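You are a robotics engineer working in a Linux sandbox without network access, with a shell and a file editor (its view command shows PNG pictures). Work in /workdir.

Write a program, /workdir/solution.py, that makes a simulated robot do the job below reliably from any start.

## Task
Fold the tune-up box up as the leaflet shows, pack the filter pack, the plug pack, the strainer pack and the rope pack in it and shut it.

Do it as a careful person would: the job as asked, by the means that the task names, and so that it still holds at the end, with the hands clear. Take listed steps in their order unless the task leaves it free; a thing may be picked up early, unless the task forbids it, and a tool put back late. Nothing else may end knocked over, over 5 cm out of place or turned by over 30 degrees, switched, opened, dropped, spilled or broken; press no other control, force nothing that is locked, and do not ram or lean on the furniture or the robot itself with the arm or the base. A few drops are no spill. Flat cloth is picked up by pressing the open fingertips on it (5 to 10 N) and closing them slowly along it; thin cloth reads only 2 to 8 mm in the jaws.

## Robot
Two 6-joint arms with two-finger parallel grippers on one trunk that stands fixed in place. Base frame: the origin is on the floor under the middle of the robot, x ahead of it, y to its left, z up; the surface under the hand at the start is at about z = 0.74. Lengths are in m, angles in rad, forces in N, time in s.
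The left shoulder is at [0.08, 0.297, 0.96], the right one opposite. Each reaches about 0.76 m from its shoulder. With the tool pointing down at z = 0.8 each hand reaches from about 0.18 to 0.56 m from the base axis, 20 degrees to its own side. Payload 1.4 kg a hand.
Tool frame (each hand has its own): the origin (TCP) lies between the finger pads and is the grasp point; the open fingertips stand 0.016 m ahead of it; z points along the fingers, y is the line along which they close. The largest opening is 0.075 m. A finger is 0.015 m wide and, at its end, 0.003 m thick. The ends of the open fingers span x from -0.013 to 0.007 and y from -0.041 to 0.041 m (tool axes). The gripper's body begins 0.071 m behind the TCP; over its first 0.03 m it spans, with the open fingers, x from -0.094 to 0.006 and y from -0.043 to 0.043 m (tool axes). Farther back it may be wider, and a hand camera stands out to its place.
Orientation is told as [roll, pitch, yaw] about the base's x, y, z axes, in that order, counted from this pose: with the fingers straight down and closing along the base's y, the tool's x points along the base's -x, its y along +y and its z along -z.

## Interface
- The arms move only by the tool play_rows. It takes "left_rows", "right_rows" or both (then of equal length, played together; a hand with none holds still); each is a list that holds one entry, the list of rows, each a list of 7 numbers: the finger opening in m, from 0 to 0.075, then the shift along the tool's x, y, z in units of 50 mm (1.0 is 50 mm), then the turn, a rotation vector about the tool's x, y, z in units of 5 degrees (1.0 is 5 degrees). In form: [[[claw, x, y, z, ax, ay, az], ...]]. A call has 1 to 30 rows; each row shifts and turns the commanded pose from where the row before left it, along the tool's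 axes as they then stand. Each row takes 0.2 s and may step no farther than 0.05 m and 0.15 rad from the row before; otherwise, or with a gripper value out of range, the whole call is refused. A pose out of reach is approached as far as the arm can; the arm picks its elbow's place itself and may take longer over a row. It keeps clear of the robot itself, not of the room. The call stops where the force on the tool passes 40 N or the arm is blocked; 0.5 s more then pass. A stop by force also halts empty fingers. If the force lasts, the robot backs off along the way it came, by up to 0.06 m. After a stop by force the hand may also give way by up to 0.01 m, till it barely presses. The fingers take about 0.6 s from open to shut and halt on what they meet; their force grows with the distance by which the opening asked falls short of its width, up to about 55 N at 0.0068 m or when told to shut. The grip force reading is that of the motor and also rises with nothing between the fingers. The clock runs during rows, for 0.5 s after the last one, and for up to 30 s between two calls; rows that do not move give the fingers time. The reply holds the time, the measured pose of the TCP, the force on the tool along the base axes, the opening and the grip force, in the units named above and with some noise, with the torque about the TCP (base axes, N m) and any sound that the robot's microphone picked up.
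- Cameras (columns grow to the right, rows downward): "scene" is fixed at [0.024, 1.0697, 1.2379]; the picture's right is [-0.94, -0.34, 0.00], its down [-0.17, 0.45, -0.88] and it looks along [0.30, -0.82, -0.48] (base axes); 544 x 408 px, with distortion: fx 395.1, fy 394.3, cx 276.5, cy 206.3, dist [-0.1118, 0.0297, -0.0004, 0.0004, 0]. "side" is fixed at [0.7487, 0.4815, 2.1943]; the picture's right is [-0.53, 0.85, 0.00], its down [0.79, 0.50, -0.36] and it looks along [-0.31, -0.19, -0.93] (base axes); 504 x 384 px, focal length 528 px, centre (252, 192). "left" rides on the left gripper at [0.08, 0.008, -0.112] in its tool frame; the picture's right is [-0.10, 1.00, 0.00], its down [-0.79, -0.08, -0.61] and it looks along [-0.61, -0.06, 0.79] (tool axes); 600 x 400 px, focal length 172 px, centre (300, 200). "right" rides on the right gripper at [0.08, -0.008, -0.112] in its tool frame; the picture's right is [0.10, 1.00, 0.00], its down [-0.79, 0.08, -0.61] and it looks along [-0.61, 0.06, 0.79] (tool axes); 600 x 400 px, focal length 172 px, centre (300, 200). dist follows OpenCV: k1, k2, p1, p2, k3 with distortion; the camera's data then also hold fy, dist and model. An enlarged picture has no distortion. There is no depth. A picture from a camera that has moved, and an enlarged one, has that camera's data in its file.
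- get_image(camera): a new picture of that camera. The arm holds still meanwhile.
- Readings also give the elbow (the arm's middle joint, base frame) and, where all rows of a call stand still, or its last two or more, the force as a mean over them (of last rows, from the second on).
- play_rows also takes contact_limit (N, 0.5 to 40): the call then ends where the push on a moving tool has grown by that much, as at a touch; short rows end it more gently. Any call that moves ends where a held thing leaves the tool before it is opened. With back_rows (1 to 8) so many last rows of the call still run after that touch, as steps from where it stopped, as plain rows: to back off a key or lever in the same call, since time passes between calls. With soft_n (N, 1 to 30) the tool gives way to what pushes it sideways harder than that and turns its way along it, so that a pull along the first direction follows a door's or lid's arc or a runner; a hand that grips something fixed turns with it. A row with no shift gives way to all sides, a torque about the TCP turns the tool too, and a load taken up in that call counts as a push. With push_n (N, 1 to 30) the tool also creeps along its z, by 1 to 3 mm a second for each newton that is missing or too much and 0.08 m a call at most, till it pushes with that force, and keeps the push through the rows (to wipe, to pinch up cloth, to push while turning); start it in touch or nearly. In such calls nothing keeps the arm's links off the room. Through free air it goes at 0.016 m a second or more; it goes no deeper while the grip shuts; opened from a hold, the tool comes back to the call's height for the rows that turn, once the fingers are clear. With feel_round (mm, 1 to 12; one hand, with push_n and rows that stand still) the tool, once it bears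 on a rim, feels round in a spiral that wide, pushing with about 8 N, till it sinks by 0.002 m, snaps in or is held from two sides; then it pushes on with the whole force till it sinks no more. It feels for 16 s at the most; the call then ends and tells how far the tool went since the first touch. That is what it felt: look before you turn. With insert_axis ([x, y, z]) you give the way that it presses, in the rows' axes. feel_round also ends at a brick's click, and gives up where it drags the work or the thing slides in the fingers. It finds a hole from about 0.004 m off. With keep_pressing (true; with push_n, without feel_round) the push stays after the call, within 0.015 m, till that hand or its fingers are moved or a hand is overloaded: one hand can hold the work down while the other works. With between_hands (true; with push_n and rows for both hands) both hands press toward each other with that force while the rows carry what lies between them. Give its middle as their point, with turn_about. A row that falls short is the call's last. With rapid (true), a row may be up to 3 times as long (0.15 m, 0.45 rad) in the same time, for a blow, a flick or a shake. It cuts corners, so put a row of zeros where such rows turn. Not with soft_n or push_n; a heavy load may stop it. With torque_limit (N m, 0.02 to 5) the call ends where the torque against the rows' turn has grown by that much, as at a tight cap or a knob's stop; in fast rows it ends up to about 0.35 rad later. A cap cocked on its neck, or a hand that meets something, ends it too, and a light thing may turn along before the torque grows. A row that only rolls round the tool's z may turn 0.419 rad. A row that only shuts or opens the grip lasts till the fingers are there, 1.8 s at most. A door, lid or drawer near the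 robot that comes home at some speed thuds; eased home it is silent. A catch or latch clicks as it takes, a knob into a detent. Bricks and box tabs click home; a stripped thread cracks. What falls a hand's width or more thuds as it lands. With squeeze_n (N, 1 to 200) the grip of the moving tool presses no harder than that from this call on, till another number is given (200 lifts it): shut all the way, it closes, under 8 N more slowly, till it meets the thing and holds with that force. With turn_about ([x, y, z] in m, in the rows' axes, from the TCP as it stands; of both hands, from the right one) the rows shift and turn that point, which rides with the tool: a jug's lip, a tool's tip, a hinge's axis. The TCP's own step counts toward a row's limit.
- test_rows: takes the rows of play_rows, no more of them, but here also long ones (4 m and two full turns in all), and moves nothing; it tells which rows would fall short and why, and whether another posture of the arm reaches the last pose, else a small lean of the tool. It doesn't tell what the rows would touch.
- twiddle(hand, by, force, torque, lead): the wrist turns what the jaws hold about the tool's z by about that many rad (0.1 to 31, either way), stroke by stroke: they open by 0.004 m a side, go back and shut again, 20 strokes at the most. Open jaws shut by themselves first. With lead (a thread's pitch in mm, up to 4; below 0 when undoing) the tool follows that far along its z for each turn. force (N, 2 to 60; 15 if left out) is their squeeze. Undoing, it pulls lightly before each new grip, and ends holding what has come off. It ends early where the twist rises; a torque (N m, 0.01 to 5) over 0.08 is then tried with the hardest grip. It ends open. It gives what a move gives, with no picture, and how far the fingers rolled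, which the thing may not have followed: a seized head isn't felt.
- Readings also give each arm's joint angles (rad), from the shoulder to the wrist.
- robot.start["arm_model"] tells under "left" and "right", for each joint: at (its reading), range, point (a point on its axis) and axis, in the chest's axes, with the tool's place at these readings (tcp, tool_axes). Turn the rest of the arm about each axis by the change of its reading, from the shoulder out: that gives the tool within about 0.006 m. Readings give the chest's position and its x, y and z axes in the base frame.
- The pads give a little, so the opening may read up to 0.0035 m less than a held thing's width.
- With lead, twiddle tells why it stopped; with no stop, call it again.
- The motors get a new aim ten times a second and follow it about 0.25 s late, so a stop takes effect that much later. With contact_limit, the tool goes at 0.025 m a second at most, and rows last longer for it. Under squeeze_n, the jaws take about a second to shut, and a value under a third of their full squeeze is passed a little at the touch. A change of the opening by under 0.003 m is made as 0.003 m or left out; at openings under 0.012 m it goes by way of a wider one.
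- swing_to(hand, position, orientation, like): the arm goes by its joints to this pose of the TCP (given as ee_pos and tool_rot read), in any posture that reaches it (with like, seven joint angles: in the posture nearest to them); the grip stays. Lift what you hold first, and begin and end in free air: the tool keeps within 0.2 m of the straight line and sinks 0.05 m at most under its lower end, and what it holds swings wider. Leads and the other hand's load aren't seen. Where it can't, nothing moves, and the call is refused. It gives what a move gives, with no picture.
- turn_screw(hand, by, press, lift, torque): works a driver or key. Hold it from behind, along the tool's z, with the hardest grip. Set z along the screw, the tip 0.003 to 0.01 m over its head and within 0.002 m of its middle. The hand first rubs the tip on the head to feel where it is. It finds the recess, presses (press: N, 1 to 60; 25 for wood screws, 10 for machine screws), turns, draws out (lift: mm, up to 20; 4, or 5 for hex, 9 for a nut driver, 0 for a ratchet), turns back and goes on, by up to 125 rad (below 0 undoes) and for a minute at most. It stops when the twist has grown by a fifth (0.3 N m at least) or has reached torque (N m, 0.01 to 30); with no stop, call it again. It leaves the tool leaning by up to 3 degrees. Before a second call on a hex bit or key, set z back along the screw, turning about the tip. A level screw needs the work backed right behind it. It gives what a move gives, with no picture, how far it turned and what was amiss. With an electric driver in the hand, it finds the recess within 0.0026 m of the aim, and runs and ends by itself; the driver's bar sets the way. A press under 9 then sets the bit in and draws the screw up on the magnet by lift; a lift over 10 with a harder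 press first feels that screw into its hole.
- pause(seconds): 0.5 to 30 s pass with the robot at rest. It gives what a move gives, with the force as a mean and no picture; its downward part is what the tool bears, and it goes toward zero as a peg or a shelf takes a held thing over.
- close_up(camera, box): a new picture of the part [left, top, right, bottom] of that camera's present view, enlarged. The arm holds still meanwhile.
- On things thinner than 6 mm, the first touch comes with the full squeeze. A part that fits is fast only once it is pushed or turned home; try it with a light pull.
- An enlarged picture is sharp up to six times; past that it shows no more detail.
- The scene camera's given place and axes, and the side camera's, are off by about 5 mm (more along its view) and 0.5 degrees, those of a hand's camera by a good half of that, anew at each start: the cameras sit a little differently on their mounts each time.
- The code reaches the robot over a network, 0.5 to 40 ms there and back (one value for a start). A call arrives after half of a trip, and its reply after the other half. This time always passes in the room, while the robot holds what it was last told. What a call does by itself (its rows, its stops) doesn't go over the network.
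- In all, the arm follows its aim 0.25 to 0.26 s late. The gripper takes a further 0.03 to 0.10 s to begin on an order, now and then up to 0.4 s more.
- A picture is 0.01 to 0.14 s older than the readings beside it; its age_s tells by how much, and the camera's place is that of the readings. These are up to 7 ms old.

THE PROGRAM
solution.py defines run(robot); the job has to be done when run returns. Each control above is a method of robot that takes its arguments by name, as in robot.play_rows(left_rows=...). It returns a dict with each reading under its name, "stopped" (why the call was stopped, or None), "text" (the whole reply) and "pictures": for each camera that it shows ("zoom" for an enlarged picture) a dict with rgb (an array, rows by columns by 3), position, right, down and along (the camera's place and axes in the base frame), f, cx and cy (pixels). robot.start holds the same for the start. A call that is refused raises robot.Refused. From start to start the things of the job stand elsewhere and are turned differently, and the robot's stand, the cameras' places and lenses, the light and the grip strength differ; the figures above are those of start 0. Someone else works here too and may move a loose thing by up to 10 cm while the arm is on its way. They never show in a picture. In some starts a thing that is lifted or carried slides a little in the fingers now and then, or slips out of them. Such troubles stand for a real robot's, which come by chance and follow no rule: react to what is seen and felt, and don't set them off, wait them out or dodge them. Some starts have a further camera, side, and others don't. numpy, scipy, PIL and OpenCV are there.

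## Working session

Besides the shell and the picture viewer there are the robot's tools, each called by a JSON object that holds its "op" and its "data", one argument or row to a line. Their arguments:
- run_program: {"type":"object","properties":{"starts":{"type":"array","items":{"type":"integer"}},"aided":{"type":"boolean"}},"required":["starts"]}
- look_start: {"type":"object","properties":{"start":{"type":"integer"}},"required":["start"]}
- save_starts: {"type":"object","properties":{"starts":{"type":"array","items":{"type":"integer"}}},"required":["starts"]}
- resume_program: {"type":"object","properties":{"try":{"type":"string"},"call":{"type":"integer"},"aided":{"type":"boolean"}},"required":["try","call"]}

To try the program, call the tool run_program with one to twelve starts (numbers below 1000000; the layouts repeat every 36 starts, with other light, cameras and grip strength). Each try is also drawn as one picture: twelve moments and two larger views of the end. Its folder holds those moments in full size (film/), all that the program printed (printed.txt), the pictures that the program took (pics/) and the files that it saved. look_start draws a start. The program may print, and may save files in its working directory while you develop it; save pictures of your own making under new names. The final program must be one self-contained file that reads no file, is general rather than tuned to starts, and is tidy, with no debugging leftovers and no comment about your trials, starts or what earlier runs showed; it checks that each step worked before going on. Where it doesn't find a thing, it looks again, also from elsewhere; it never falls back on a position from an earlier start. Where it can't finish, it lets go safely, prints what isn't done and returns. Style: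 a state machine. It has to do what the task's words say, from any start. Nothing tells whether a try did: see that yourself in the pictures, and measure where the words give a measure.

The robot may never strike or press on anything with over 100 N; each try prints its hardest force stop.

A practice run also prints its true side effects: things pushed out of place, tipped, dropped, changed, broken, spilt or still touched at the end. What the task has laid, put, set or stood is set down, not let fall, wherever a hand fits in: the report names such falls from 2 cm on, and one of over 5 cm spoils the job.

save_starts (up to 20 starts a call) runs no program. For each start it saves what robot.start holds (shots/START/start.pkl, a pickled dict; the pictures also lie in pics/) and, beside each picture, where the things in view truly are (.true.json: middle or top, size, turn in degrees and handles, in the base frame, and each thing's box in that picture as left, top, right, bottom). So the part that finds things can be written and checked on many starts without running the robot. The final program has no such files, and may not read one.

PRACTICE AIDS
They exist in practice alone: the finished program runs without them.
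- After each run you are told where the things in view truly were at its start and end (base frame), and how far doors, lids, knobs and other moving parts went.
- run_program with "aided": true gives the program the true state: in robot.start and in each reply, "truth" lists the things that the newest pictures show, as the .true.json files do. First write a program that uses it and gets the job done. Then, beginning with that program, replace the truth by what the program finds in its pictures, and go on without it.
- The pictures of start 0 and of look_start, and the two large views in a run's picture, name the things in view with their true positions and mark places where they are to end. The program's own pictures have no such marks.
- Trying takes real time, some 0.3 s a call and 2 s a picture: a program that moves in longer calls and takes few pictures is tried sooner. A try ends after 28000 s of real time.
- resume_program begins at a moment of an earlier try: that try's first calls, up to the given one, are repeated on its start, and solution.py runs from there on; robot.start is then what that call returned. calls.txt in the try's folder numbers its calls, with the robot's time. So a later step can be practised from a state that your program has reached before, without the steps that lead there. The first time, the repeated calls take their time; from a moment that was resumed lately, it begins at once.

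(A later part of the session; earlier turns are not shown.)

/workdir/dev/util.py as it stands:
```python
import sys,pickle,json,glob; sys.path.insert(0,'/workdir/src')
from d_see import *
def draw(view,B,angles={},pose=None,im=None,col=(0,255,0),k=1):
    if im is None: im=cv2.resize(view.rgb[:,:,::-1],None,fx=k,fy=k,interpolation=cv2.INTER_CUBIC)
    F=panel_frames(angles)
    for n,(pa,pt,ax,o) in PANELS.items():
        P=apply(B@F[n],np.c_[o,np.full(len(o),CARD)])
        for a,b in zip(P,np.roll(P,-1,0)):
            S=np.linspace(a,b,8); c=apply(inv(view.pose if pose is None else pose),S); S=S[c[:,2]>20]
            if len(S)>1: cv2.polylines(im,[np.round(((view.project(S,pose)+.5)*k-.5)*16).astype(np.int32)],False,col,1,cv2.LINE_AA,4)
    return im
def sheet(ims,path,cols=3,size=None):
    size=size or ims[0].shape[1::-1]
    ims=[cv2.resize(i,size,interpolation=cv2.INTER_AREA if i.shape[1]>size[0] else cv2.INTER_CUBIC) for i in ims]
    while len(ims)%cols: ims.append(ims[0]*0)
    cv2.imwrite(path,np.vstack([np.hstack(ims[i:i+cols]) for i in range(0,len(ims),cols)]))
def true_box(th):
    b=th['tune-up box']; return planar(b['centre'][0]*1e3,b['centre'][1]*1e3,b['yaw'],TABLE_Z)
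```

View /workdir/runs/071_start21/sheet.png

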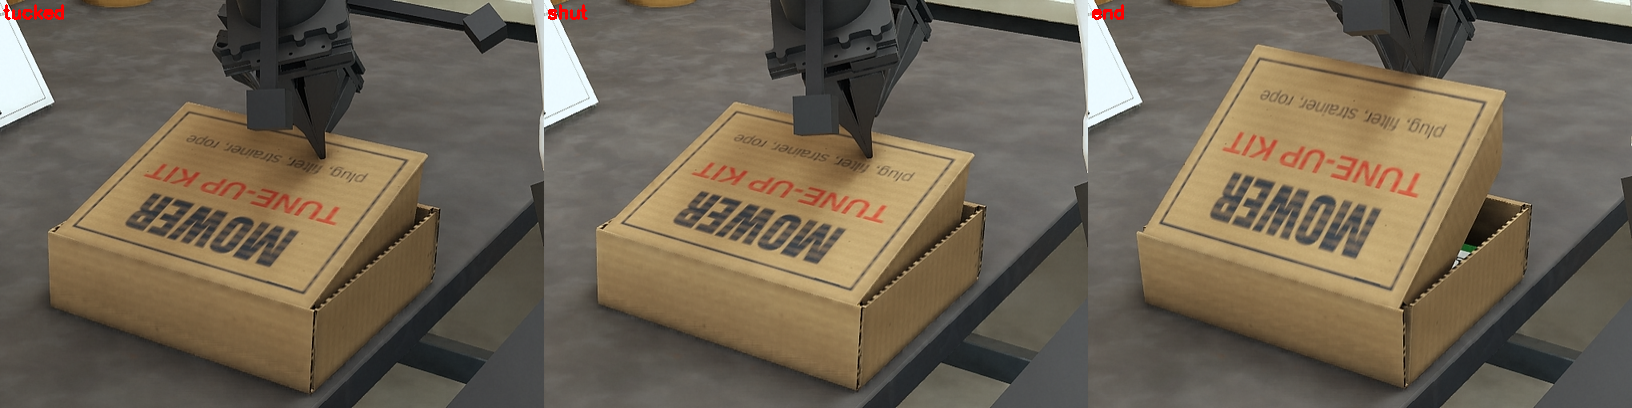

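```bash
cd /workdir; cat src/c_box.py src/d_see.py src/e_rig.py
```

```text
from b_arm import *


# ---------------------------------------------------------------- the box

CARD = 3.0
TABLE_Z = 740.0


def mirrored(outline):
    return [(-u, v) for u, v in outline[::-1]]


def symmetric(half):
    return half + mirrored(half)


def build_panels():
    """Panel name -> (parent, point on its crease, crease axis, outline), in the flat blank.

    The origin lies on the table under the middle of the floor; the lid is toward +v.
    """
    ear = [(100, 83.5), (148, 83.5), (148, 124), (138, 143.2), (100, 143.2)]
    wing = [(92.5, 146.3), (100, 148), (110, 154.3), (120, 164), (129, 179), (137.2, 195.3), (137.2, 278.7),
            (92.5, 295.6)]
    panels = {
        "floor": (None, (0, 0), X, symmetric([(96.5, -86.6), (96.5, 86.6)])),
        "front": ("floor", (0, -86.6), -X, symmetric([(98, -140), (98, -86.6)])),
        "ridge": ("front", (0, -139.7), -X, symmetric([(94.3, -146.4), (94.5, -140)])),
        "inner": ("ridge", (0, -146.4), -X, symmetric([(36, -198), (38, -201), (68, -201), (70, -198),
                                                       (91, -198), (94.3, -146.4)])),
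        "back": ("floor", (0, 86.6), X, symmetric([(96.5, 86.6), (96.5, 140)])),
        "lid": ("back", (0, 139.7), X, symmetric([(92.5, 140), (92.5, 302.7)])),
        "flap": ("lid", (0, 302.3), X, symmetric([(87, 302.7), (76, 347.5)])),
    }
    for name, s in (("near", -1), ("far", 1)):
        def place(outline, s=s):
            return outline if s > 0 else mirrored(outline)
        panels[name + " side"] = ("floor", (s * 96.5, 0), -s * Y,
                                  place([(96.5, -83.5), (149.7, -83.5), (149.7, 83.5), (96.5, 83.5)]))
        panels[name + " front ear"] = (name + " side", (0, -83.2), -X, place([(u, -v) for u, v in ear[::-1]]))
        panels[name + " back ear"] = (name + " side", (0, 83.2), X, place(ear))
        panels[name + " wing"] = ("lid", (s * 92.5, 0), -s * Y, place(wing))
    return {name: (parent, np.array([*point, CARD / 2]), axis, np.array(outline, float))
            for name, (parent, point, axis, outline) in panels.items()}


PANELS = build_panels()
CREASES = [name for name in PANELS if name != "floor"]


def panel_frames(angles):
    """Where each panel of the flat blank goes under the given crease angles."""
    frames = {"floor": np.eye(4)}
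    for name in CREASES:
        parent, point, axis, _ = PANELS[name]
        frames[name] = frames[parent] @ turn_about(point, axis, angles.get(name, 0.0))
    return frames


class View:
    """A picture with its camera; the pose's columns are right, down and along."""

    def __init__(self, name, picture):
        self.name = name
        self.rgb = np.asarray(picture["rgb"])
        R = Rotation.from_matrix(np.column_stack([picture[k] for k in ("right", "down", "along")])).as_matrix()
        self.given = self.pose = frame(R, 1000 * np.asarray(picture["position"], float))
        self.f = np.array([picture["f"], picture.get("fy", picture["f"])], float)
        self.centre = np.array([picture["cx"], picture["cy"]], float) - 0.5
        self.size = self.rgb.shape[1::-1]
        if picture.get("dist") is not None:
            K = np.array([[self.f[0], 0, self.centre[0]], [0, self.f[1], self.centre[1]], [0, 0, 1]])
            self.rgb = cv2.undistort(self.rgb, K, np.asarray(picture["dist"], float))

    def project(self, points, pose=None):
        c = apply(inv(self.pose if pose is None else pose), points)
        return self.centre + self.f * c[..., :2] / np.maximum(c[..., 2:], 1.0)

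    def rays(self, pixels):
        xy = (np.asarray(pixels, float) - self.centre) / self.f
        return np.concatenate([xy, np.ones_like(xy[..., :1])], -1) @ self.pose[:3, :3].T

    def on_level(self, pixels, z):
        d = self.rays(pixels)
        return self.pose[:3, 3] + d * ((z - self.pose[2, 3]) / d[..., 2:])

    def holds(self, pixels, border=0.0):
        return np.all((pixels >= border) & (pixels <= np.array(self.size) - 1 - border), axis=-1)
from c_box import *


# ---------------------------------------------------------------- seeing

def card_likeness(rgb):
    """0 to 1 for each pixel: how much its colour is that of brown card, whatever the shade."""
    c = cv2.GaussianBlur(rgb.astype(np.float32), (0, 0), 0.7) + 2
    warmth = np.log(c[..., 0] / c[..., 2])
    tint = np.log(c[..., 0] / c[..., 1]) - 0.42 * warmth
    return (np.clip((warmth - 0.25) / 0.2, 0, 1) * np.clip((1.25 - warmth) / 0.15, 0, 1)
            * np.clip((0.18 - abs(tint)) / 0.06, 0, 1) * np.clip((c[..., 0] - 25) / 20, 0, 1))


def sample(image, pixels):
    p = np.asarray(pixels, np.float32)
    return cv2.remap(image, p[..., 0], p[..., 1], cv2.INTER_LINEAR, borderMode=cv2.BORDER_REPLICATE)


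def silhouette(view, parts):
    """Mask of the convex pieces (base frame) in a picture."""
    mask = np.zeros(view.size[::-1], np.uint8)
    for part in parts:
        depth = apply(inv(view.pose), part)[:, 2] - 25
        ahead, behind = depth > 0, depth <= 0
        if not ahead.any():
            continue
        s = (depth[ahead, None] / (depth[ahead, None] - depth[None, behind]))[..., None]
        cuts = (part[ahead, None] * (1 - s) + part[None, behind] * s).reshape(-1, 3)
        pixels = np.clip(view.project(np.vstack([part[ahead], cuts])), -2e4, 2e4)
        cv2.fillConvexPoly(mask, cv2.convexHull(np.round(pixels).astype(np.int32)), 1)
    return mask


def build_edge_samples():
    """Points along the panels' outlines, with panel number, direction along and direction outward."""
    rows = []
    for i, (_, _, _, outline) in enumerate(PANELS.values()):
        after = np.roll(outline, -1, 0)
        turn = np.sign(np.sum(outline[:, 0] * after[:, 1] - outline[:, 1] * after[:, 0]))
        for a, b in zip(outline, after):
            length = np.linalg.norm(b - a)
            count, t = int(length / 6), (b - a) / length
            rows += [[i, *(a + (k + 0.5) / count * (b - a)), CARD / 2, *t, 0, turn * t[1], -turn * t[0], 0]
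                     for k in range(count)]
    rows = np.array(rows)
    return rows[:, 0].astype(int), rows[:, 1:4], rows[:, 4:7], rows[:, 7:]


EDGE_PANEL, EDGE_POINT, EDGE_ALONG, EDGE_OUT = build_edge_samples()


def panel_slabs(frames):
    return [apply(frames[name], np.vstack([np.c_[outline, np.full(len(outline), z)] for z in (0, CARD)]))
            for name, (_, _, _, outline) in PANELS.items()]


def outline_in(view, frames):
    """The points of the box's outer contour: panel numbers, places, pixels and outward directions."""
    stack = np.array([frames[name] for name in PANELS])[EDGE_PANEL]
    R = stack[:, :3, :3]
    middle = np.einsum("nij,nj->ni", R, EDGE_POINT) + stack[:, :3, 3]
    along, out = np.einsum("nij,nj->ni", R, EDGE_ALONG), np.einsum("nij,nj->ni", R, EDGE_OUT)
    across = np.cross(middle - view.pose[:3, 3], along)
    across *= np.sign(np.sum(across * out, 1))[:, None] / (np.linalg.norm(across, axis=1)[:, None] + 1e-9)
    points = middle + R[:, :, 2] * (CARD / 2 * np.sign(np.sum(across * R[:, :, 2], 1)))[:, None]
    pixels = view.project(points)
    tangent = view.project(points + along) - pixels
    normal = np.c_[tangent[:, 1], -tangent[:, 0]] / (np.linalg.norm(tangent, axis=1)[:, None] + 1e-9)
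    normal *= np.sign(np.sum((view.project(points + across) - pixels) * normal, 1))[:, None]
    box = silhouette(view, panel_slabs(frames)).astype(np.float32)
    beyond = sample(box, pixels[:, None] + np.array([2.5, 4.0])[None, :, None] * normal[:, None]).max(1)
    keep = view.holds(pixels, 4) & (apply(inv(view.pose), points)[:, 2] > 40) & (beyond < 0.3)
    return EDGE_PANEL[keep], points[keep], pixels[keep], normal[keep]


def find_card_edges(view, pixels, normals, reach, hidden):
    """Offsets along the normals to where the card ends, and whether such an edge was found."""
    s = np.arange(-np.ceil(reach.max()) - 4, np.ceil(reach.max()) + 4.01, 0.5)
    line = pixels[:, None] + s[None, :, None] * normals[:, None]
    step = ndimage.correlate1d(sample(view.card, line), np.r_[np.ones(6), 0, -np.ones(6)] / 6, mode="nearest")
    slope = -ndimage.gaussian_filter1d(sample(view.warm, line), 1.5, order=1)
    usable = (step > 0.45) & (abs(s) <= reach[:, None]) & (sample(hidden, line) < 0.1) & view.holds(line, 2)
    score = np.where(usable, slope, 0) * np.exp(-0.5 * (s / reach[:, None]) ** 2)
    i, n = np.clip(score.argmax(1), 1, len(s) - 2), np.arange(len(pixels))
    a, b, c = slope[n, i - 1], slope[n, i], slope[n, i + 1]
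    return s[i] + 0.5 * np.clip(0.5 * (a - c) / (a - 2 * b + c - 1e-9), -1, 1), score[n, i] > 0.6


class Estimate:
    """Kalman filter over the errors of arms and cameras, the box's place and its crease angles."""

    SLACK = np.array([1.6] * 3 + [0.3] * 3)

    def __init__(self):
        spreads = {"place": [1.0, 1.0, 0.2], "creases": [0.2] * len(CREASES)}
        for hand in HANDS:
            spreads[hand, "arm"] = [3.0] * 6 + [12.0] * 3 + [2.0] * 15 + [3.0] * 3
            spreads[hand, "mount"] = [3.5] * 3 + [0.35] * 3
            spreads[hand, "slack"] = list(self.SLACK)
        for camera in ("scene", "side"):
            spreads[camera] = [8.0, 8.0, 12.0] + [0.7] * 3
        ends = np.cumsum([len(s) for s in spreads.values()])
        self.part = {key: np.arange(end - len(s), end) for (key, s), end in zip(spreads.items(), ends)}
        self.P = np.diag(np.concatenate(list(spreads.values())) ** 2)
        self.x = np.zeros(ends[-1])
        self.last_joints = {}
        self.lying_on = "floor"

    def loosen(self, index, spread, value=None):
        """Forgets what was known about some of the state."""
        self.P[index, :] = self.P[:, index] = 0
        self.P[index, index] = np.square(spread)
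        if value is not None:
            self.x[index] = value

    def blur(self, index, spread):
        """Adds to the uncertainty of some of the state."""
        self.P[index, index] += np.square(spread)

    def crease_index(self, name):
        return self.part["creases"][CREASES.index(name)]

    def box(self, x=None):
        return planar(*(self.x if x is None else x)[self.part["place"]], TABLE_Z)

    def angles(self, x=None):
        return dict(zip(CREASES, (self.x if x is None else x)[self.part["creases"]]))

    def frames(self, x=None, changes=None):
        """Where the panels of the flat blank now are, or would be with some angles changed."""
        frames = panel_frames({**self.angles(x), **(changes or {})})
        root = self.box(x) @ inv(frames[self.lying_on])
        return {name: root @ F for name, F in frames.items()}

    @staticmethod
    def nudge(d):
        return frame(from_rotvec(d[3:]), d[:3])

    def tool_at(self, hand, q, x=None):
        x = self.x if x is None else x
        return true_pose(hand, q, x[self.part[hand, "arm"]]) @ self.nudge(x[self.part[hand, "slack"]])

    def tool(self, hand, read, x=None):
        """Where the TCP truly is when it reads as given."""
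        return self.tool_at(hand, posture(hand, read)[0], x)

    def reading(self, hand, true):
        """What the TCP has to read to be truly at a pose."""
        read = true
        for _ in range(4):
            read = read @ inv(self.tool(hand, read)) @ true
        return read

    def camera(self, view, x=None):
        x = self.x if x is None else x
        if view.name not in HANDS:
            return view.given @ self.nudge(x[self.part[view.name]])
        mount = camera_mount(view.name)
        return self.tool(view.name, view.given @ inv(mount), x) @ mount @ self.nudge(x[self.part[view.name, "mount"]])

    def arm_moved(self, hand, read):
        """The play in the joints is the less known the farther the arm has gone since its last picture."""
        q = posture(hand, read)[0]
        kept = math.exp(-np.abs(q - self.last_joints.get(hand, q)).max() / 20)
        index = self.part[hand, "slack"]
        self.x[index] *= kept
        self.P[index, :] *= kept
        self.P[:, index] *= kept
        self.P[index, index] += (1 - kept ** 2) * self.SLACK ** 2
        self.last_joints[hand] = q

    def _jacobian(self, view, x, panels, points, normals):
        """How far each contour point moves along its normal, per unit of each state variable."""
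        pose, eps = self.camera(view, x), 0.01
        J = np.zeros((len(points), len(x)))
        pixels = view.project(points, pose)
        keys = [(view.name, k) for k in ("arm", "mount", "slack")] if view.name in HANDS else [view.name]
        for j in np.concatenate([self.part[k] for k in keys]):
            moved = self.camera(view, x + eps * (np.arange(len(x)) == j))
            J[:, j] = np.sum((view.project(points, moved) - pixels) * normals, 1) / eps
        back = np.array([inv(F) for F in self.frames(x).values()])
        for j in np.concatenate([self.part["place"], self.part["creases"]]):
            change = (np.array(list(self.frames(x + eps * (np.arange(len(x)) == j)).values())) @ back)[panels]
            moved = np.einsum("nij,nj->ni", change[:, :3, :3], points) + change[:, :3, 3]
            J[:, j] = np.sum((view.project(moved, pose) - pixels) * normals, 1) / eps
        return J

    def _solve(self, x, J, offsets, weights):
        """One Kalman update, linearised at x."""
        information = np.linalg.inv(self.P) + J.T @ (J * weights[:, None])
        P = np.linalg.inv(information)
        return self.x + P @ (J.T @ (weights * (offsets + J @ (x - self.x)))), P

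    def fit(self, views, least=0.55):
        """Takes in the box's contour from pictures; returns the share of it that was found in place."""
        x, P = self.x.copy(), self.P
        for widest in (30, 20, 12, 8, 5, 3, 2.5):
            J, offsets, found, reach = [], [], [], []
            for view in views:
                view.pose = self.camera(view, x)
                panels, points, pixels, normals = outline_in(view, self.frames(x))
                clear = sample(view.hidden, pixels[:, None])[:, 0] < 0.1 if len(pixels) else np.zeros(0, bool)
                if clear.sum() < 5:
                    continue
                J.append(self._jacobian(view, x, panels[clear], points[clear], normals[clear]))
                reach.append(np.clip(3 * np.sqrt(np.sum(J[-1] @ self.P * J[-1], 1)), 2.5, widest))
                edges = find_card_edges(view, pixels[clear], normals[clear], reach[-1], view.hidden)
                offsets.append(edges[0])
                found.append(edges[1])
            if not J:
                return 0.0
            J, offsets, found, reach = (np.concatenate(a) for a in (J, offsets, found, reach))
            start, rest = x, offsets
            for scale in (1.0, 0.5, 0.25, 0.15):
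                weights = found / (1 + (rest / np.maximum(scale * reach, 0.7)) ** 2) ** 2
                x, P = self._solve(start, J, offsets, weights)
                rest = offsets - J @ (x - start)
        share = float(np.mean(found & (abs(rest) < 1.2)))
        if share >= least and found.sum() >= 20:
            self.x, self.P = x, P
        for view in views:
            view.pose = self.camera(view)
        return share

    def fit_fingertips(self, view, gap):
        """Ties a hand camera to its fingers, from a close picture of the open fingertips over card."""
        hand = view.name
        index = self.part[hand, "mount"]
        tips = np.array([(6.3, s * (gap / 2 + 1.3), 15.3) for s in (-1, 1)])

        def predict(d):
            return view.project(tips, camera_mount(hand) @ self.nudge(d)).ravel()

        seen, scale = [], view.f[0] / 172
        for u, v in predict(self.x[index]).reshape(2, 2):
            left, top = int(u - 14 * scale), int(v - 14 * scale)
            if left < 0 or top < 0:
                return False
            red = cv2.GaussianBlur(view.rgb[top:int(v + 14 * scale), left:int(u + 14 * scale), 0], (0, 0), 1.0)
            labels, _ = ndimage.label(red < 0.5 * (np.percentile(red, 3) + np.percentile(red, 65)))
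            bottom = labels[-1][labels[-1] > 0]
            if not bottom.size:
                return False
            rows, columns = np.nonzero(labels == np.bincount(bottom).argmax())
            near = rows <= rows.min() + 0.8 * scale
            if rows.min() == 0 or np.ptp(columns[near]) > 5 * scale:
                return False
            seen += [left + columns[near].mean(), top + rows.min() - 0.5]
        J = np.zeros((4, len(self.x)))
        base = predict(self.x[index])
        J[:, index] = np.column_stack([(predict(self.x[index] + 0.01 * e) - base) / 0.01 for e in np.eye(6)])
        self.x, self.P = self._solve(self.x, J, np.array(seen) - base, np.full(4, 1 / (0.25 * scale) ** 2))
        return True
from d_see import *


# ---------------------------------------------------------------- hands and eyes together

def other(hand):
    return HANDS[hand == "left"]


class Rig:
    """Moves the hands in true coordinates and keeps the estimate up to date."""

    def __init__(self, robot):
        self.hands = Hands(robot)
        self.estimate = Estimate()

    def where(self, hand):
        return self.estimate.tool(hand, self.hands.pose(hand))

    def aimed(self, hand):
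        return self.estimate.tool(hand, self.hands.told[hand])

    def pushing(self, hand, T, force, point):
        """The aim at which the soft joints, held back at a pose, make a point of the tool exert a force."""
        q = posture(hand, self.estimate.reading(hand, T))[0]
        return self.estimate.tool_at(hand, q + joint_give(hand, q, point) @ force)

    def move(self, paths, **options):
        readings = {h: [self.estimate.reading(h, T) for T in path] for h, path in paths.items()}
        if any(posture(h, T)[1] < 1 for h, path in readings.items() for T in path):
            raise Trouble("a pose is out of the arm's reach")
        stopped = self.hands.move(readings, **options)
        if stopped and "left the tool" not in stopped and "contact_limit" not in options:
            raise Trouble("the arm was stopped: " + stopped)
        return stopped

    def go(self, hand, *poses, grip=None, **options):
        return self.move({hand: poses}, grips=None if grip is None else {hand: grip}, **options)

    def rebase(self, hand):
        """Takes the pose of a free hand as its command, which pushing lets drift."""
        self.hands.told[hand] = self.hands.pose(hand)

    def home_in(self, hand, T, within=1.2, **options):
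        """Brings a free hand to a pose, making up for what the soft joints fall short."""
        self.go(hand, T, **{"speed": 80.0, "settle": 1, **options})
        for _ in range(3):
            if np.linalg.norm(apply(self.where(hand), TIP * Z) - apply(T, TIP * Z)) < within:
                break
            self.rebase(hand)
            self.go(hand, T, settle=1)

    def swing(self, hand, T):
        return self.hands.swing(hand, self.estimate.reading(hand, T))

    def robot_parts(self, without_camera_of=None):
        parts = [cuboid((-110, 130), (-410, 410), (835, 905)), rod((0, 0, 300), (0, 0, 840), 75)]
        for hand in HANDS:
            T = self.where(hand)
            own = gripper_parts(hand, self.hands.gap(hand))
            parts += [apply(T, p) for p in (own[:-2] if hand == without_camera_of else own)] + arm_parts(hand, T)
        return parts

    def prepare(self, camera, picture):
        view = View(camera, picture)
        if camera in HANDS:
            self.estimate.arm_moved(camera, view.given @ inv(camera_mount(camera)))
        view.pose = self.estimate.camera(view)
        view.card = card_likeness(view.rgb)
        view.warm = view.rgb[..., 0].astype(np.float32) - view.rgb[..., 2]
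        grow = 2 * int(np.clip(view.f[0] / 130, 5, 14)) + 1
        view.hidden = cv2.dilate(silhouette(view, self.robot_parts(camera)),
                                 np.ones((grow, grow), np.uint8)).astype(np.float32)
        return view

    def view(self, camera, around=None):
        """A new picture; enlarged to hold the given points, if any."""
        if around is None:
            return self.prepare(camera, self.hands.picture(camera))
        whole = View(camera, self.hands.robot.start["pictures"][camera])
        pose = self.estimate.camera(whole) if camera not in HANDS else self.where(camera) @ camera_mount(camera)
        pixels = whole.project(around, pose)
        low = np.clip(pixels.min(0), 0, np.array(whole.size) - 40)
        high = np.clip(pixels.max(0), low + 39, whole.size)
        return self.prepare(camera, self.hands.picture(camera, [*low, *high]))
```

```bash
cd /workdir; cat src/f_plan.py src/h_shut.py src/i_pack.py
```

```text
from e_rig import *


# ---------------------------------------------------------------- keeping clear

TRUNK = (shift(0, 0, 893), np.array([172.0, 410.0, 50.0]))
FIXED_BALLS = np.array([(60, 300, 978, 60), (60, -300, 978, 60)] + [(-47, 0, z, 27) for z in range(950, 1400, 40)], float)


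def panel_block(name, F):
    outline = PANELS[name][3]
    low, high = outline.min(0), outline.max(0)
    return F @ shift(*(low + high) / 2, CARD / 2), np.array([*(high - low) / 2, CARD / 2])


class Blocks:
    """Named cuboids, each a frame at its middle with half its size."""

    def __init__(self, blocks):
        self.names = list(blocks)
        self.back = np.array([inv(F) for F, _ in blocks.values()])
        self.half = np.array([half for _, half in blocks.values()])

    def gaps(self, balls):
        """The least distance of each cuboid from the balls."""
        local = balls[:, :3] @ self.back[:, :3, :3].transpose(0, 2, 1) + self.back[:, None, :3, 3]
        out = np.abs(local) - self.half[:, None]
        away = np.linalg.norm(np.maximum(out, 0), axis=2) + np.minimum(out.max(2), 0)
        return (away - balls[:, 3]).min(1)


def ball_gap(a, b):
    return (distance.cdist(a[:, :3], b[:, :3]) - a[:, 3:] - b[:, 3]).min()


def coarse_balls(hand, T, gap):
    return np.vstack([arm_balls(T, posture(hand, T)[2]), finger_balls(T, gap)[::5]])


class Room(Rig):
    """Knows what stands where, and finds ways for the arms."""

    def __init__(self, robot):
        super().__init__(robot)
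        self.things = {}
        self.random = np.random.default_rng(0)

    def blocks(self, angles=None):
        frames = self.estimate.frames(changes=angles)
        return Blocks({**{name: panel_block(name, F) for name, F in frames.items()}, **self.things})

    def joint_room(self, hand, T):
        """How far a true pose is from the arm's limits and from the robot's own body."""
        _, margin, joints = posture(hand, self.estimate.reading(hand, T))
        balls = arm_balls(T, joints)
        return min(margin, Blocks({"trunk": TRUNK}).gaps(balls)[0], ball_gap(balls, FIXED_BALLS))

    def room(self, hand, T, gap, blocks, touched=()):
        """The least distance from the things in the room; the fingers may touch those named."""
        body, fingers = arm_balls(T, posture(hand, T)[2]), finger_balls(T, gap)
        free = [name not in touched for name in blocks.names]
        gaps = [blocks.gaps(body).min(), blocks.gaps(fingers)[free].min(initial=99.0),
                (body[:, 2] - body[:, 3]).min() - TABLE_Z]
        if "table" not in touched:
            gaps.append((fingers[:, 2] - fingers[:, 3]).min() - TABLE_Z)
        return min(gaps)

    def _way_checker(self, hand, ends, gap, load):
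        blocks = self.blocks()
        partner = np.vstack([coarse_balls(other(hand), self.where(other(hand)), self.hands.gap(other(hand))),
                             FIXED_BALLS])
        trunk = Blocks({"trunk": TRUNK})

        def rooms(q):
            T = self.estimate.tool_at(hand, q)
            _, margin, joints = posture(hand, true_pose(hand, q))
            balls = np.vstack([arm_balls(T, joints), finger_balls(T, gap)[::5]])
            free = self.room(hand, T, gap, blocks)
            if load is not None:
                carried = np.c_[apply(T, load[:, :3]), load[:, 3]]
                free = min(free, blocks.gaps(carried).min(), (carried[:, 2] - carried[:, 3]).min() - TABLE_Z)
                balls = np.vstack([balls, carried])
            return np.array([margin, trunk.gaps(balls)[0], ball_gap(balls, partner), free])

        wanted = np.array([6.0, 10.0, 22.0, 25.0])
        at_ends = [(q, rooms(q) - 0.5) for q in ends]

        def is_free(q):
            needed = np.min([wanted] + [r + 0.8 * max(0.0, np.abs(q - end).max() - 2) for end, r in at_ends], axis=0)
            return bool(np.all(rooms(q) >= needed))
        return is_free

    def _find_way(self, start, goal, is_free):
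        """Joint waypoints from two random trees that grow toward each other."""
        def steps(a, b):
            return np.linspace(a, b, 2 + int(np.abs(b - a).max() / 2.5))[1:]

        def is_clear(a, b):
            return all(is_free(q) for q in self.random.permutation(steps(a, b)))

        def grow(tree, target):
            branch = min(tree, key=lambda nodes: np.linalg.norm(nodes[-1] - target))
            reached = list(itertools.takewhile(is_free, steps(branch[-1], target)))
            if not reached:
                return None
            tree += [branch + [q] for q in reached[::-1][::6]]
            return branch + [reached[-1]]

        if is_clear(start, goal):
            return [start, goal]
        trees = [[start]], [[goal]]
        for i in range(600):
            spread = np.array([25, 25, 25, 25, 25, 40]) * self.random.uniform(0.2, 1.5)
            target = start + self.random.uniform() * (goal - start) + spread * self.random.normal(size=6)
            first = grow(trees[i % 2], np.clip(target, JOINT_LOW, JOINT_HIGH))
            second = first and grow(trees[1 - i % 2], first[-1])
            if second and np.allclose(first[-1], second[-1]):
                way = (first + second[-2::-1])[::1 - 2 * (i % 2)]
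                for _ in range(25):
                    a, b = sorted(self.random.integers(len(way) - 1, size=2))
                    p, q = (way[k] + self.random.uniform() * (way[k + 1] - way[k]) for k in (a, b))
                    if a < b and is_clear(p, q):
                        way = way[:a + 1] + [p, q] + way[b + 1:]
                return way
        raise Trouble("no free way for the arm")

    def travel(self, hand, T, grip=None, load=None, speed=200.0):
        """Goes to a true pose round everything known; a load is given as balls in the tool frame."""
        self.rebase(hand)
        start = posture(hand, self.hands.told[hand])[0]
        goal, margin, _ = posture(hand, self.estimate.reading(hand, T))
        if margin < 1:
            raise Trouble("a pose is out of the arm's reach")
        gap = max(self.hands.gap(hand), grip or 0.0)
        way = self._find_way(start, goal, self._way_checker(hand, (start, goal), gap, load))
        along = np.r_[0, np.cumsum([np.abs(b - a).max() + 1e-6 for a, b in zip(way, way[1:])])]
        marks = np.linspace(0, along[-1], 2 + int(along[-1] / 4.5))[1:]
        joints = np.column_stack([np.interp(marks, along, column) for column in np.transpose(way)])
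        stopped = self.hands.go(hand, *[true_pose(hand, q) for q in joints], grip=grip, speed=speed, turn=40, settle=1)
        if stopped:
            raise Trouble("the arm was stopped on its way: " + stopped)
from g_fold import *


# ---------------------------------------------------------------- shutting the lid

LID_SPOT = 135.0
RIDGE_TOP = (-82.5, 56.0)
TUCK = ((67, 100), (69, 122), (74, 122), (78, 118))         # lid and flap angles while the flap goes in
FRONT_WALL = ["front", "ridge", "inner", "near front ear", "far front ear"]


class Closer(Folder):
    def lid_pose(self, way, lid, back=90.0):
        R, u = way
        return self.touching(R, {"back": back, "lid": lid}, "lid", spot_on("lid", u, LID_SPOT))

    def flap_pose(self, way, lid, flap):
        R, u = way
        return self.touching(R, {"back": 90, "lid": lid, "flap": flap}, "flap", spot_on("flap", u, 20))

    def ridge_pose(self, way):
        R, u = way
        return tip_pose(R, apply(self.estimate.box(), (u, *RIDGE_TOP)), TIP_POINT)

    def plan_shutting(self):
        """How the left hand pushes the lid, and how the right one holds the front wall and then tucks the flap in."""
        angles, yaw = self.estimate.angles(), heading(self.estimate.box()[:, 0])
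        stages = [(angles["lid"], angles["back"]), (angles["lid"], 90), (90, 90), (TUCK[-1][0], 90)]
        blocks = [self.blocks({"lid": lid, "back": back}) for lid, back in stages]
        pushes, tucks = [], []
        for u, tilt, aside, camera in itertools.product((-30, 0), (30, 40), (-30, 0, 30), range(0, 360, 30)):
            way = leaning(tilt, yaw + 90 + aside, camera), u
            if posture("left", self.lid_pose(way, 90))[1] > 5:
                poses = [self.lid_pose(way, *stage) for stage in stages]
                ease = self.ease("left", poses, 0, ["lid", "flap"], blocks)
                pushes.append((ease, 0.05 * abs(u) + 0.03 * abs(aside), coarse_balls("left", poses[-1], 0), way))
        for u, tilt, camera in itertools.product((-30, 0, 30), (35, 45), (165, 180, 195, 210)):
            way = leaning(tilt, yaw - 90, yaw + camera), u
            poses = [self.flap_pose(way, *TUCK[-1]), self.flap_pose(way, *TUCK[0]) @ shift(0, 0, -30), self.ridge_pose(way)]
            ease = self.ease("right", poses, 0, ["flap", "lid", *FRONT_WALL], blocks[-1])
            tucks.append((ease, 0.05 * abs(u) + 0.1 * abs(camera - 180), coarse_balls("right", poses[0], 0), way))
        rooms = [(min(a[0], b[0], ball_gap(a[2], b[2]) - ARMS_APART), a, b) for a in pushes for b in tucks]
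        return self.best([(room - a[1] - b[1], (a[3], b[3])) for room, a, b in rooms if room >= 0], "shut the lid")

    def shut(self):
        push, tuck = self.plan_shutting()
        self.note(f"left {push[0][:, 2]} cam {push[0][:, 0]} u {push[1]}; right {tuck[0][:, 2]} cam {tuck[0][:, 0]} u {tuck[1]}")
        self.park("left")
        self.travel("right", shift(0, 0, 35) @ self.ridge_pose(tuck), grip=0)
        self.look("right")
        self.bear_down("right", self.ridge_pose(tuck), 10)
        self.note("holding", "right")
        angles = self.estimate.angles()
        self.travel("left", self.lid_pose(push, angles["lid"], angles["back"] - 9) @ shift(0, 0, -30), grip=0)
        self.look("left")
        angles = self.estimate.angles()
        self.go("left", *[self.lid_pose(push, angles["lid"], back) for back in np.linspace(angles["back"] - 9, 90, 7)],
                *[self.lid_pose(push, lid) for lid in np.linspace(angles["lid"], TUCK[0][0], 8)[1:]], speed=70, settle=1)
        self.home_in("left", self.lid_pose(push, TUCK[0][0]), within=2)
        self.L("down", "left")
        self.assume({"back": 90, "lid": TUCK[0][0]})
        self.go("right", shift(0, 0, 4) @ self.where("right") @ shift(0, 0, -25),
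                self.flap_pose(tuck, TUCK[0][0], 90) @ shift(0, 0, -30), speed=80, settle=1)
        self.look("right")
        self.home_in("right", self.flap_pose(tuck, TUCK[0][0], 80), within=2)
        self.L("ready", "right")
        for lid, flap in TUCK:
            self.move({"left": [self.lid_pose(push, lid)], "right": [self.flap_pose(tuck, lid, flap)]}, speed=25, settle=1)
            self.L(f"tuck {lid} {flap}", "left", "right")
        self.shot("tucked", centre=(0, -40, 60), r=130)
        self.go("right", self.where("right") @ shift(0, 0, -50), speed=80)
        self.L("away", "left")
        for lid in (82, 86, 90, 93, 96):
            self.go("left", self.lid_pose(push, lid), speed=25, settle=1)
            self.L(f"press {lid}", "left")
            if self.clicked() or self.hands.force("left")[2] > 15:
                break
        self.shot("shut", centre=(0, -40, 60), r=130)
        self.lift_off("left")
        self.L("off", "left")
        self.hands.pause(20)
        self.L("later", "left")
        self.shot("end", centre=(0, -40, 60), r=130)
from h_shut import *


# ---------------------------------------------------------------- packing

PACK_SIZES = {"rope": (66, 50, 24), "plug": (88, 25, 25), "filter": (100, 52, 26), "strainer": (70, 30, 28)}
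SEATS = {"rope": (49, 35, 0), "plug": (-40, 38, 0), "filter": (-32, -32, 0), "strainer": (56, -32, 90)}
PACK_SQUEEZE = 12.0
CARRY_HEIGHT = 68.0


def half_size(name):
    return np.array(PACK_SIZES[name]) / 2


def pack_balls(name):
    """Balls that fill a pack, in its own frame."""
    half = half_size(name)
    radius = half.min()
    along, across = (np.linspace(radius - h, h - radius, math.ceil(h / radius)) for h in half[:2])
    return np.array([(a, b, 0, radius + 1) for a in along for b in across])


class Packer(Closer):
    def put(self, name, pose):
        self.things[name] = (pose, half_size(name))

    def seats(self, name):
        u, v, yaw = SEATS[name]
        return [self.estimate.box() @ planar(u, v, yaw + turn, CARD + half_size(name)[2]) for turn in (0, 180)]

    def plan_carry(self, name, goals, hands):
        """Picks a hand, a grasp (the tool in the pack's frame), an opening and one of the goals."""
        pose, half = self.things[name]
        blocks, rated = self.blocks(), []
        for hand, side, pitch in itertools.product(hands, (-1, 1), range(-48, 37, 12)):
            grasp = tip_pose(aim(-Z, side * X) @ rot(Y, pitch), (0, 0, 17 - half[2]), (-3, 0, 6))
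            poses = [pose @ grasp, shift(0, 0, CARRY_HEIGHT) @ pose @ grasp]
            gap = min(OPEN, 2 * half[1] + 26)
            ease = self.ease(hand, poses, gap, [name], blocks, 4)
            for goal in goals if ease >= 0 else ():
                there = [goal @ grasp, shift(0, 0, CARRY_HEIGHT) @ goal @ grasp]
                room = self.ease(hand, there, 2 * half[1] + 6, [name, "table", "floor"], blocks, 8)
                rated.append((ease + room - 0.05 * abs(pitch), (hand, grasp, gap, goal)))
        return self.best(rated, f"carry the {name} pack")

    def pick(self, hand, name, grasp, gap):
        self.travel(hand, shift(0, 0, 55) @ self.things[name][0] @ grasp, grip=gap)
        self.see_pack(hand, name)
        T = self.things[name][0] @ grasp
        self.home_in(hand, shift(0, 0, 32) @ T, within=2)
        if self.go(hand, T, settle=1, contact_limit=15):
            raise Trouble(f"the fingers met something beside the {name} pack")
        self.hands.set_grip(hand, 0, squeeze_n=PACK_SQUEEZE)
        self.note("took " + name, hand)
        if abs(self.hands.gap(hand) - PACK_SIZES[name][1]) > 6:
            raise Trouble(f"the fingers missed the {name} pack")
        return inv(self.things.pop(name)[0]) @ self.where(hand)

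    def carry(self, name, goals, hands=("right",)):
        hand, grasp, gap, goal = self.plan_carry(name, goals, hands)
        self.park(other(hand))
        box = self.estimate.box()
        grasp = self.pick(hand, name, grasp, gap)
        self.go(hand, shift(0, 0, CARRY_HEIGHT) @ self.where(hand), speed=100)
        load = pack_balls(name)
        load[:, :3] = apply(inv(grasp), load[:, :3])
        self.travel(hand, shift(0, 0, CARRY_HEIGHT) @ goal @ grasp, load=load, speed=120)
        self.look(hand)
        grasp = self.see_held(hand, name, grasp)
        goal = self.estimate.box() @ inv(box) @ goal
        self.home_in(hand, shift(0, 0, 58) @ goal @ grasp, within=2)
        self.home_in(hand, shift(0, 0, 32) @ goal @ grasp, within=1.5)
        self.note("over", hand)
        self.go(hand, shift(0, 0, -2) @ goal @ grasp, settle=1, contact_limit=12)
        self.note("down", hand)
        self.go(hand, grip=PACK_SIZES[name][1] + 7, settle=1, squeeze_n=200)
        self.put(name, goal)
        self.go(hand, shift(0, 0, 70) @ self.where(hand), speed=80)
        self.note("left", hand)

    def is_free(self, name, pose, margin):
        """Whether a pack could lie there, on the table and clear of everything else."""
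        balls = pack_balls(name)
        balls[:, :3] = apply(pose, balls[:, :3])
        blocks = self.blocks()
        return self.on_table(balls, 15) and all(gap > margin for n, gap in zip(blocks.names, blocks.gaps(balls)) if n != name)

    def parking_places(self, name):
        places = [planar(x, y, yaw, TABLE_Z + half_size(name)[2]) for y in range(-440, -270, 40) for x in range(280, 530, 40)
                  for yaw in (0, 180)]
        return [pose for pose in places if self.is_free(name, pose, 35)]

    def fetch(self, name):
        """Presses the closed fingertips on a pack that is too far off to be gripped, and slides it nearer."""
        pose, half = self.things[name]
        top, blocks, rated = apply(pose, half * Z), self.blocks(), []
        for hand in HANDS:
            outward = heading(top - arm_base(hand))
            pulls = [(length * (rot(Z, outward + aside) @ -X), length * cosd(aside)) for aside in range(-60, 61, 20) for length in (70, 110, 150)]
            pulls = [(pull, gain) for pull, gain in pulls if all(self.is_free(name, shift(s * pull) @ pose, 5 + 20 * s) for s in (0.25, 0.5, 0.75, 1))]
            for tilt, camera in itertools.product((30, 40, 50, 58, 65), (-100, -75, -50, 0, 50, 75, 100)):
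                T = tip_pose(leaning(tilt, outward + 180, outward + 180 + camera), top, TIP_POINT)
                ease = self.ease(hand, [T, shift(0, 0, 40) @ T], 0, [name], blocks, 12)
                rated += [(min(ease, self.ease(hand, [shift(s * pull) @ T for s in (0.5, 1)], 0, [name], blocks)) + 0.1 * gain
                           - 0.1 * tilt - 15 * (hand == "left"), (hand, T, pull)) for pull, gain in pulls if ease >= 0]
        hand, T, pull = self.best(rated, f"reach the {name} pack")
        self.park(other(hand))
        self.travel(hand, shift(0, 0, 40) @ T, grip=0)
        self.see_pack(hand, name)
        T = shift(self.things[name][0][:3, 3] - pose[:3, 3]) @ T
        self.home_in(hand, shift(0, 0, HOVER) @ T, within=2)
        self.note(f"hover {T[:3, 2]} {pull}", hand)
        aims = [self.pushing(hand, shift(s * pull) @ T, -6 * Z, TIP_POINT) for s in np.linspace(0, 1, 5)]
        self.go(hand, aims[0], speed=25, settle=1)
        self.note("pressed", hand)
        self.go(hand, *aims[1:], speed=50, settle=1)
        self.note("pulled", hand)
        self.lift_off(hand)
        self.put(name, shift(pull) @ self.things[name][0])
```

```bash
cd /workdir; cat dev/exp.py; cat runs/071_start21/printed.txt | cut -c1-260 | tail -60
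```

```text
import sys; sys.path.insert(0,'/workdir/src'); sys.path.insert(0,'/workdir/dev')
from i_pack import *
from util import draw,sheet,true_box
import pickle,os,copy
from scipy.spatial import ConvexHull
np.set_printoptions(precision=1,suppress=True,linewidth=200)
NAMES={'left side':'near side','right side':'far side','left front ear':'near front ear','right front ear':'far front ear','left back ear':'near back ear','right back ear':'far back ear','front wall':'front','wall top':'ridge','inner wall':'inner','back wall':'back','lid':'lid','lid flap':'flap','left lid wing':'near wing','right lid wing':'far wing'}
SHORT={'near side':'nS','far side':'fS','near front ear':'nFE','far front ear':'fFE','near back ear':'nBE','far back ear':'fBE','front':'F','ridge':'R','inner':'I','back':'B','lid':'L','flap':'T','near wing':'nW','far wing':'fW'}
def true_angles(reply):
    return {NAMES[t['name'][12:]]:t['now'] for t in reply.get('truth',[]) if t['name'][12:] in NAMES}
def tbox(reply):
    for t in reply.get('truth',[]):
        if t['name']=='tune-up box': return t
def ints(v): return ','.join(str(int(round(x))) for x in v)
SHOWN={}
def fmt(a,every=False):
    new=[k for k in CREASES if k in a and (every or abs(a[k]-SHOWN.get(k,0))>1.5)]; SHOWN.update({k:a[k] for k in new})
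    return ' '.join(f'{SHORT[k]}={a[k]:.0f}' for k in new)
class Dev(Packer):
    verbose=False
    def note(s,text,*hands):
        if text[0]=='#' and not (s.verbose is True or s.verbose and any(k in text for k in s.verbose)): return
        if hands: s.log(text,*hands)
        else: print(text)
    def __init__(s,robot):
        if 'left_ee_pos' not in robot.start: robot.start=robot.pause(seconds=0.5)
        super().__init__(robot); mv=s.hands.move
        def loud(*a,**k):
            r=mv(*a,**k)
            if r: print('   !!',r[:90],[l[:250] for l in s.hands.reply['text'].split('\n') if 'out of reach' in l])
            return r
        if getattr(robot,'mock',0) is True:
            s.hands.force=lambda h:np.array([0,0,20.*(s.room(h,s.where(h),s.hands.gap(h),s.blocks())<-.5)+.1])
        s.hands.move=loud; s.shots=[]; s.ang={}; s.ang.update(true_angles(robot.start))
    def log(s,tag,*hands):
        r=s.hands.reply; a=true_angles(r); s.ang.update(a); b=tbox(r); out=f"{r['time']:.0f}s {tag} {fmt(a)}"
        if b: out+=f" box={b['centre'][0]*1e3:.0f},{b['centre'][1]*1e3:.0f},{b['yaw']:.0f}"+(f" z{b['centre'][2]*1e3:.0f} tilt{b['tilt']}" if b['tilt'] or b['centre'][2]>.7435 else '')
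        for h in hands:
            T=inv(s.estimate.box())@s.where(h); Bx=s.estimate.box()[:3,:3]
            out+=f" | {h[0]} {ints(apply(T,(1,0,TIP)))} F={ints(Bx.T@s.hands.force(h))} g={s.hands.gap(h):.1f}/{r[h+'_grip_force']:.0f}N"
        for k in r:
            if 'sound' in k or 'heard' in k: out+=f' {k}={r[k]}'
        print(out)
    def shot(s,tag,cams=('scene',),centre=(0,0,40),r=170):
        for c in cams:
            v=s.view(c,None if c in HANDS else apply(s.estimate.box(),np.array(centre)+cuboid((-r,r),(-r,r),(-r*.3,r*.5))))
            s.ang.update(true_angles(s.hands.seen))
            im=cv2.resize(v.rgb[:,:,::-1],(544,408)); cv2.putText(im,tag,(3,18),0,.6,(0,0,255),2); s.shots.append(im)
        sheet(s.shots[-12:],'sheet.png',3)
    def look(s,hand):
        v=s.keep(hand); E=s.estimate; s.sync(False)
        if getattr(s.hands.robot,'mock',0) is True: return
        E.blur(E.part['place'],[2,2,.7]); T0=inv(E.box())@s.where(hand); sh=E.fit([v]); T1=inv(E.box())@s.where(hand); b=tbox(s.hands.seen)
        print(f'  look {hand[0]} {sh:.2f} d=',apply(T1,TIP_POINT)-apply(T0,TIP_POINT),'err',E.x[E.part['place']]-[b['centre'][0]*1e3,b['centre'][1]*1e3,b['yaw']] if b else '')
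    def assume(s,angles,sure=True):
        for k,v in angles.items(): s.estimate.x[s.estimate.crease_index(k)]=v
    def truth_packs(s,reply):
        for t in reply.get('truth',[]):
            if t['name'].endswith(' pack'): s.put(t['name'][:-5],planar(t['centre'][0]*1e3,t['centre'][1]*1e3,t['yaw'],t['centre'][2]*1e3))
    def see_pack(s,hand,name):
        s.keep(hand); s.truth_packs(s.hands.seen)
        if getattr(s.hands.robot,'mock',0) is True: s.hands.robot.width=PACK_SIZES[name][1]/1e3
    def see_held(s,hand,name,grasp):
        s.keep(hand); return grasp
    def on_table(s,b,m): return b[:,0].min()>290+m
    def keep(s,cam,around=None):
        v=s.view(cam,around); s.ang.update(true_angles(s.hands.seen)); s.k=getattr(s,'k',0)+1
        pickle.dump(dict(view=v,est=copy.deepcopy(s.estimate),ang=dict(s.ang),box=tbox(s.hands.seen),truth=s.hands.seen.get('truth')),open(f'v{s.k:03d}.pkl','wb')); return v
    def disturbed(s,*creases):
        s.log('after'); s.sync(False); s.estimate.blur(s.estimate.part['place'],[4,4,1.5])
    def sync(s,place=True):
        b=tbox(s.hands.reply) or tbox(getattr(s.hands,"seen",{}))
        if b and place and s.estimate.lying_on=='floor': s.estimate.x[s.estimate.part['place']]=[b['centre'][0]*1e3,b['centre'][1]*1e3,b['yaw']]
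        if getattr(s.hands.robot,'mock',0) is True: return
        for k,v in s.ang.items(): s.estimate.x[s.estimate.crease_index(k)]=v
    def save(s,name): pickle.dump((s.estimate,s.hands.told,s.hands.grip,s.ang,{k:dict(p) for k,p in s.hands.robot.start['pictures'].items()}),open(name,'wb'))
    def load(s,name):
        s.estimate,s.hands.told,s.hands.grip,s.ang,pics=pickle.load(open(name,'rb')); s.estimate.__dict__.setdefault('lying_on','floor')
        if getattr(s.hands.robot,'__class__').__name__=='Mock':
            for h in HANDS: s.hands.robot.put(h,s.hands.told[h])
            s.hands.reply=s.hands.robot.pause(1)
        for k,p in pics.items(): s.hands.robot.start.setdefault('pictures',{}).setdefault(k,p)
def lean(yaw,pitch=0,roll=0): return rot(Z,yaw)@rot(Y,-pitch)@rot(X,roll)@TOOL_DOWN
def home(hand): s=side_of(hand); return frame(lean(0),(250,s*400,930))
def calibrate(R):
    E=R.estimate; R.sync(); c=E.box()[:3,3]
    for hand in HANDS:
        s=side_of(hand); R.swing(other(hand),home(other(hand)))
        for i,(dx,dy,z,yaw,pitch,roll) in enumerate([(-60,0,880,-20,0,0),(0,-50,800,-40,20,0),(0,-50,800,-40,45,0),(0,0,800,-90,30,0),(-30,0,800,-40,10,35),(-30,0,800,-40,10,-35),(-60,60,800,30,0,0),(-100,0,800,-120,0,0)]):
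            T=frame(lean(s*yaw,pitch,s*roll),(c[0]+dx,c[1]+s*dy,z))
            if posture(hand,T)[1]<3 or not R.swing(hand,T): continue
            b=R.where(hand); sh=E.fit([R.view(hand)]); print(hand,i,round(sh,2),R.where(hand)[:3,3]-b[:3,3])
        R.swing(hand,frame(lean(-s*40),(c[0],c[1]+10,785)))
        v=R.view(hand,apply(R.where(hand),cuboid((-12,25),(-60,60),(16,)))); print(E.fit_fingertips(v,R.hands.gap(hand)),E.x[E.part[hand,'mount']])
        print(E.fit([R.view(hand)]))
        R.swing(hand,home(hand))
    for c in ('scene','side'):
        print(c,E.fit([R.view(c,np.vstack(panel_slabs(E.frames())))]),E.x[E.part[c]])

def press(R,hand,Rb,uv,z=CARD,force=12,grip=0):
    B=R.estimate.box(); T=lambda h:B@tip_pose(Rb,(*uv,z+h))
    R.go(hand,T(25),grip=grip); R.go(hand,T(5),speed=60)
    R.go(hand,T(-8),speed=15,contact_limit=3); R.log('touch',hand)
    if force: R.go(hand,shift(0,0,-force/2.5)@R.aimed(hand),speed=20); R.log('press',hand)

def tips(R,hand,T):
    E=R.estimate
    print('swing',R.swing(hand,T))
    v=R.view(hand,apply(R.where(hand),cuboid((-12,25),(-60,60),(16,)))); print(E.fit_fingertips(v,R.hands.gap(hand)),E.x[E.part[hand,'mount']])
    print(E.fit([R.view(hand)]))
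def refit(R,hand):
    b=R.where(hand); sh=R.estimate.fit([R.view(hand)]); print('refit',hand,round(sh,2),R.where(hand)[:3,3]-b[:3,3])
def touch(R,hand,Rb,uv,z,force=6,tip=(0,0,TIP),grip=0):
    """returns the height at which the surface was felt"""
    B=R.estimate.box(); T=lambda h:B@tip_pose(Rb,(*uv,h),tip)
    R.go(hand,T(z+12),grip=grip,speed=80); h=z-3
    for i in range(6):
        R.go(hand,T(h),speed=25,settle=2); f=R.hands.force(hand)[2]; m=apply(inv(B)@R.where(hand),tip)[2]
        if f>4 and m-h>2: break
        h-=3
    s=m+0.15*f; print(f'touch {hand} expected {z} felt {s:.1f} F={f}')
    R.go(hand,T(s-force/1.7),speed=25,settle=2)
    return s
def session(robot,state,body,rebase=False):
    R=Dev(robot); now=dict(R.ang); R.load('/workdir/'+state); R.ang.update(now)
    if rebase:
        for h in HANDS: R.rebase(h); R.hands.grip[h]=R.hands.gap(h)
    R.sync(False)
    try: body(R,R.estimate,R.hands)
    except Trouble as e: print('TROUBLE',e)
    finally: R.save('a.pkl')
def L(R,tag,*hs):
    H=R.hands; a=true_angles(H.reply); SHOWN.update(a); R.log(tag+' '+' '.join(f'{SHORT[k]}:{a[k]}' for k in R.watch if k in a),*hs)
    for l in H.reply['text'].split('\n'):
        if any(k in l for k in ('sound','heard','click','mic')): print('   >>',l[:150])
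Dev.L=L; Dev.watch=('front','ridge','inner','near side','far side')
def worst(R,hand,T,gap,b,touched):
    body,fingers=arm_balls(T,posture(hand,T)[2]),finger_balls(T,gap)
    g=[(x,'b:'+n) for x,n in zip(b.gaps(body),b.names)]+[(x,'f:'+n) for x,n in zip(b.gaps(fingers),b.names) if n not in touched]+[((body[:,2]-body[:,3]).min()-740,'table')]
    x,n=min(g); return round(R.joint_room(hand,T)),round(x),n
best shut the lid: 13.5
left [-0.  -0.5 -0.9] cam [-0.5  0.8 -0.4] u -30; right [ 0.   0.7 -0.7] cam [-1.  0.  0.] u 0
  look r 0.72 d= [-1.   0.4 -0.7] err [-1.8 -0.4  0. ]
2265s holding F=90 R=80 I=99 B=36 T=89 nS=90 nBE=87 nW=93 fS=89 fBE=84 box=396,29,0 | r -1,-79,55 F=2,-1,8 g=0.0/36N
  look l 0.71 d= [-1.6 -2.4  1. ] err [-1.3 -1.3 -0.1]
2279s down L:67.9 T:89.1 nW:92.6 fW:91.5  box=395,29,0 | l -30,-37,109 F=1,1,2 g=0.0/36N
  look r 0.93 d= [ 1.  -0.5 -0.7] err [-1.3 -0.9  0.1]
2283s ready B:90.5 L:67.9 T:89.1 nW:92.6 fW:91.5  box=395,29,0 | r -1,-76,101 F=4,0,-1 g=0.0/36N
2284s tuck 67 100 L:68.2 T:92.9 nW:92.6 fW:91.5  box=395,29,0 | l -29,-37,109 F=0,1,1 g=0.0/37N | r -1,-72,98 F=-2,-2,2 g=0.0/36N
2285s tuck 69 122 L:73.6 T:101.1 nW:92.6 fW:91.5  box=395,29,0 | l -29,-39,105 F=-1,1,1 g=0.0/36N | r -1,-68,90 F=0,-1,1 g=0.0/37N
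2286s tuck 74 122 L:74.5 T:108.6 nW:92.6 fW:91.5  box=395,29,0 | l -29,-45,97 F=-1,3,5 g=0.0/36N | r -1,-70,76 F=0,-2,1 g=0.0/36N
2288s tuck 78 118 L:74.1 T:108.9 nW:92.6 fW:91.5  box=395,29,0 | l -30,-46,94 F=-2,6,16 g=0.0/37N | r 0,-72,65 F=0,0,2 g=0.0/36N
2289s away B:90.6 L:74.1 T:97.4 nW:92.7 fW:91.5  box=395,29,0 | l -30,-46,94 F=-1,6,15 g=0.0/36N
2290s press 82 B:91.3 L:74.0 T:98.3 nW:92.8 fW:91.5  box=396,24,0 | l -30,-51,91 F=0,8,26 g=0.0/36N
2292s off L:61.8 T:90.3 nW:93.0 fW:91.5  box=396,21,0 | l -28,-53,153 F=0,-1,-1 g=0.0/36N
2313s later L:61.7 T:90.3 nW:93.0 fW:91.5  box=396,21,0 | l -28,-53,154 F=1,-1,0 g=0.0/36N
```

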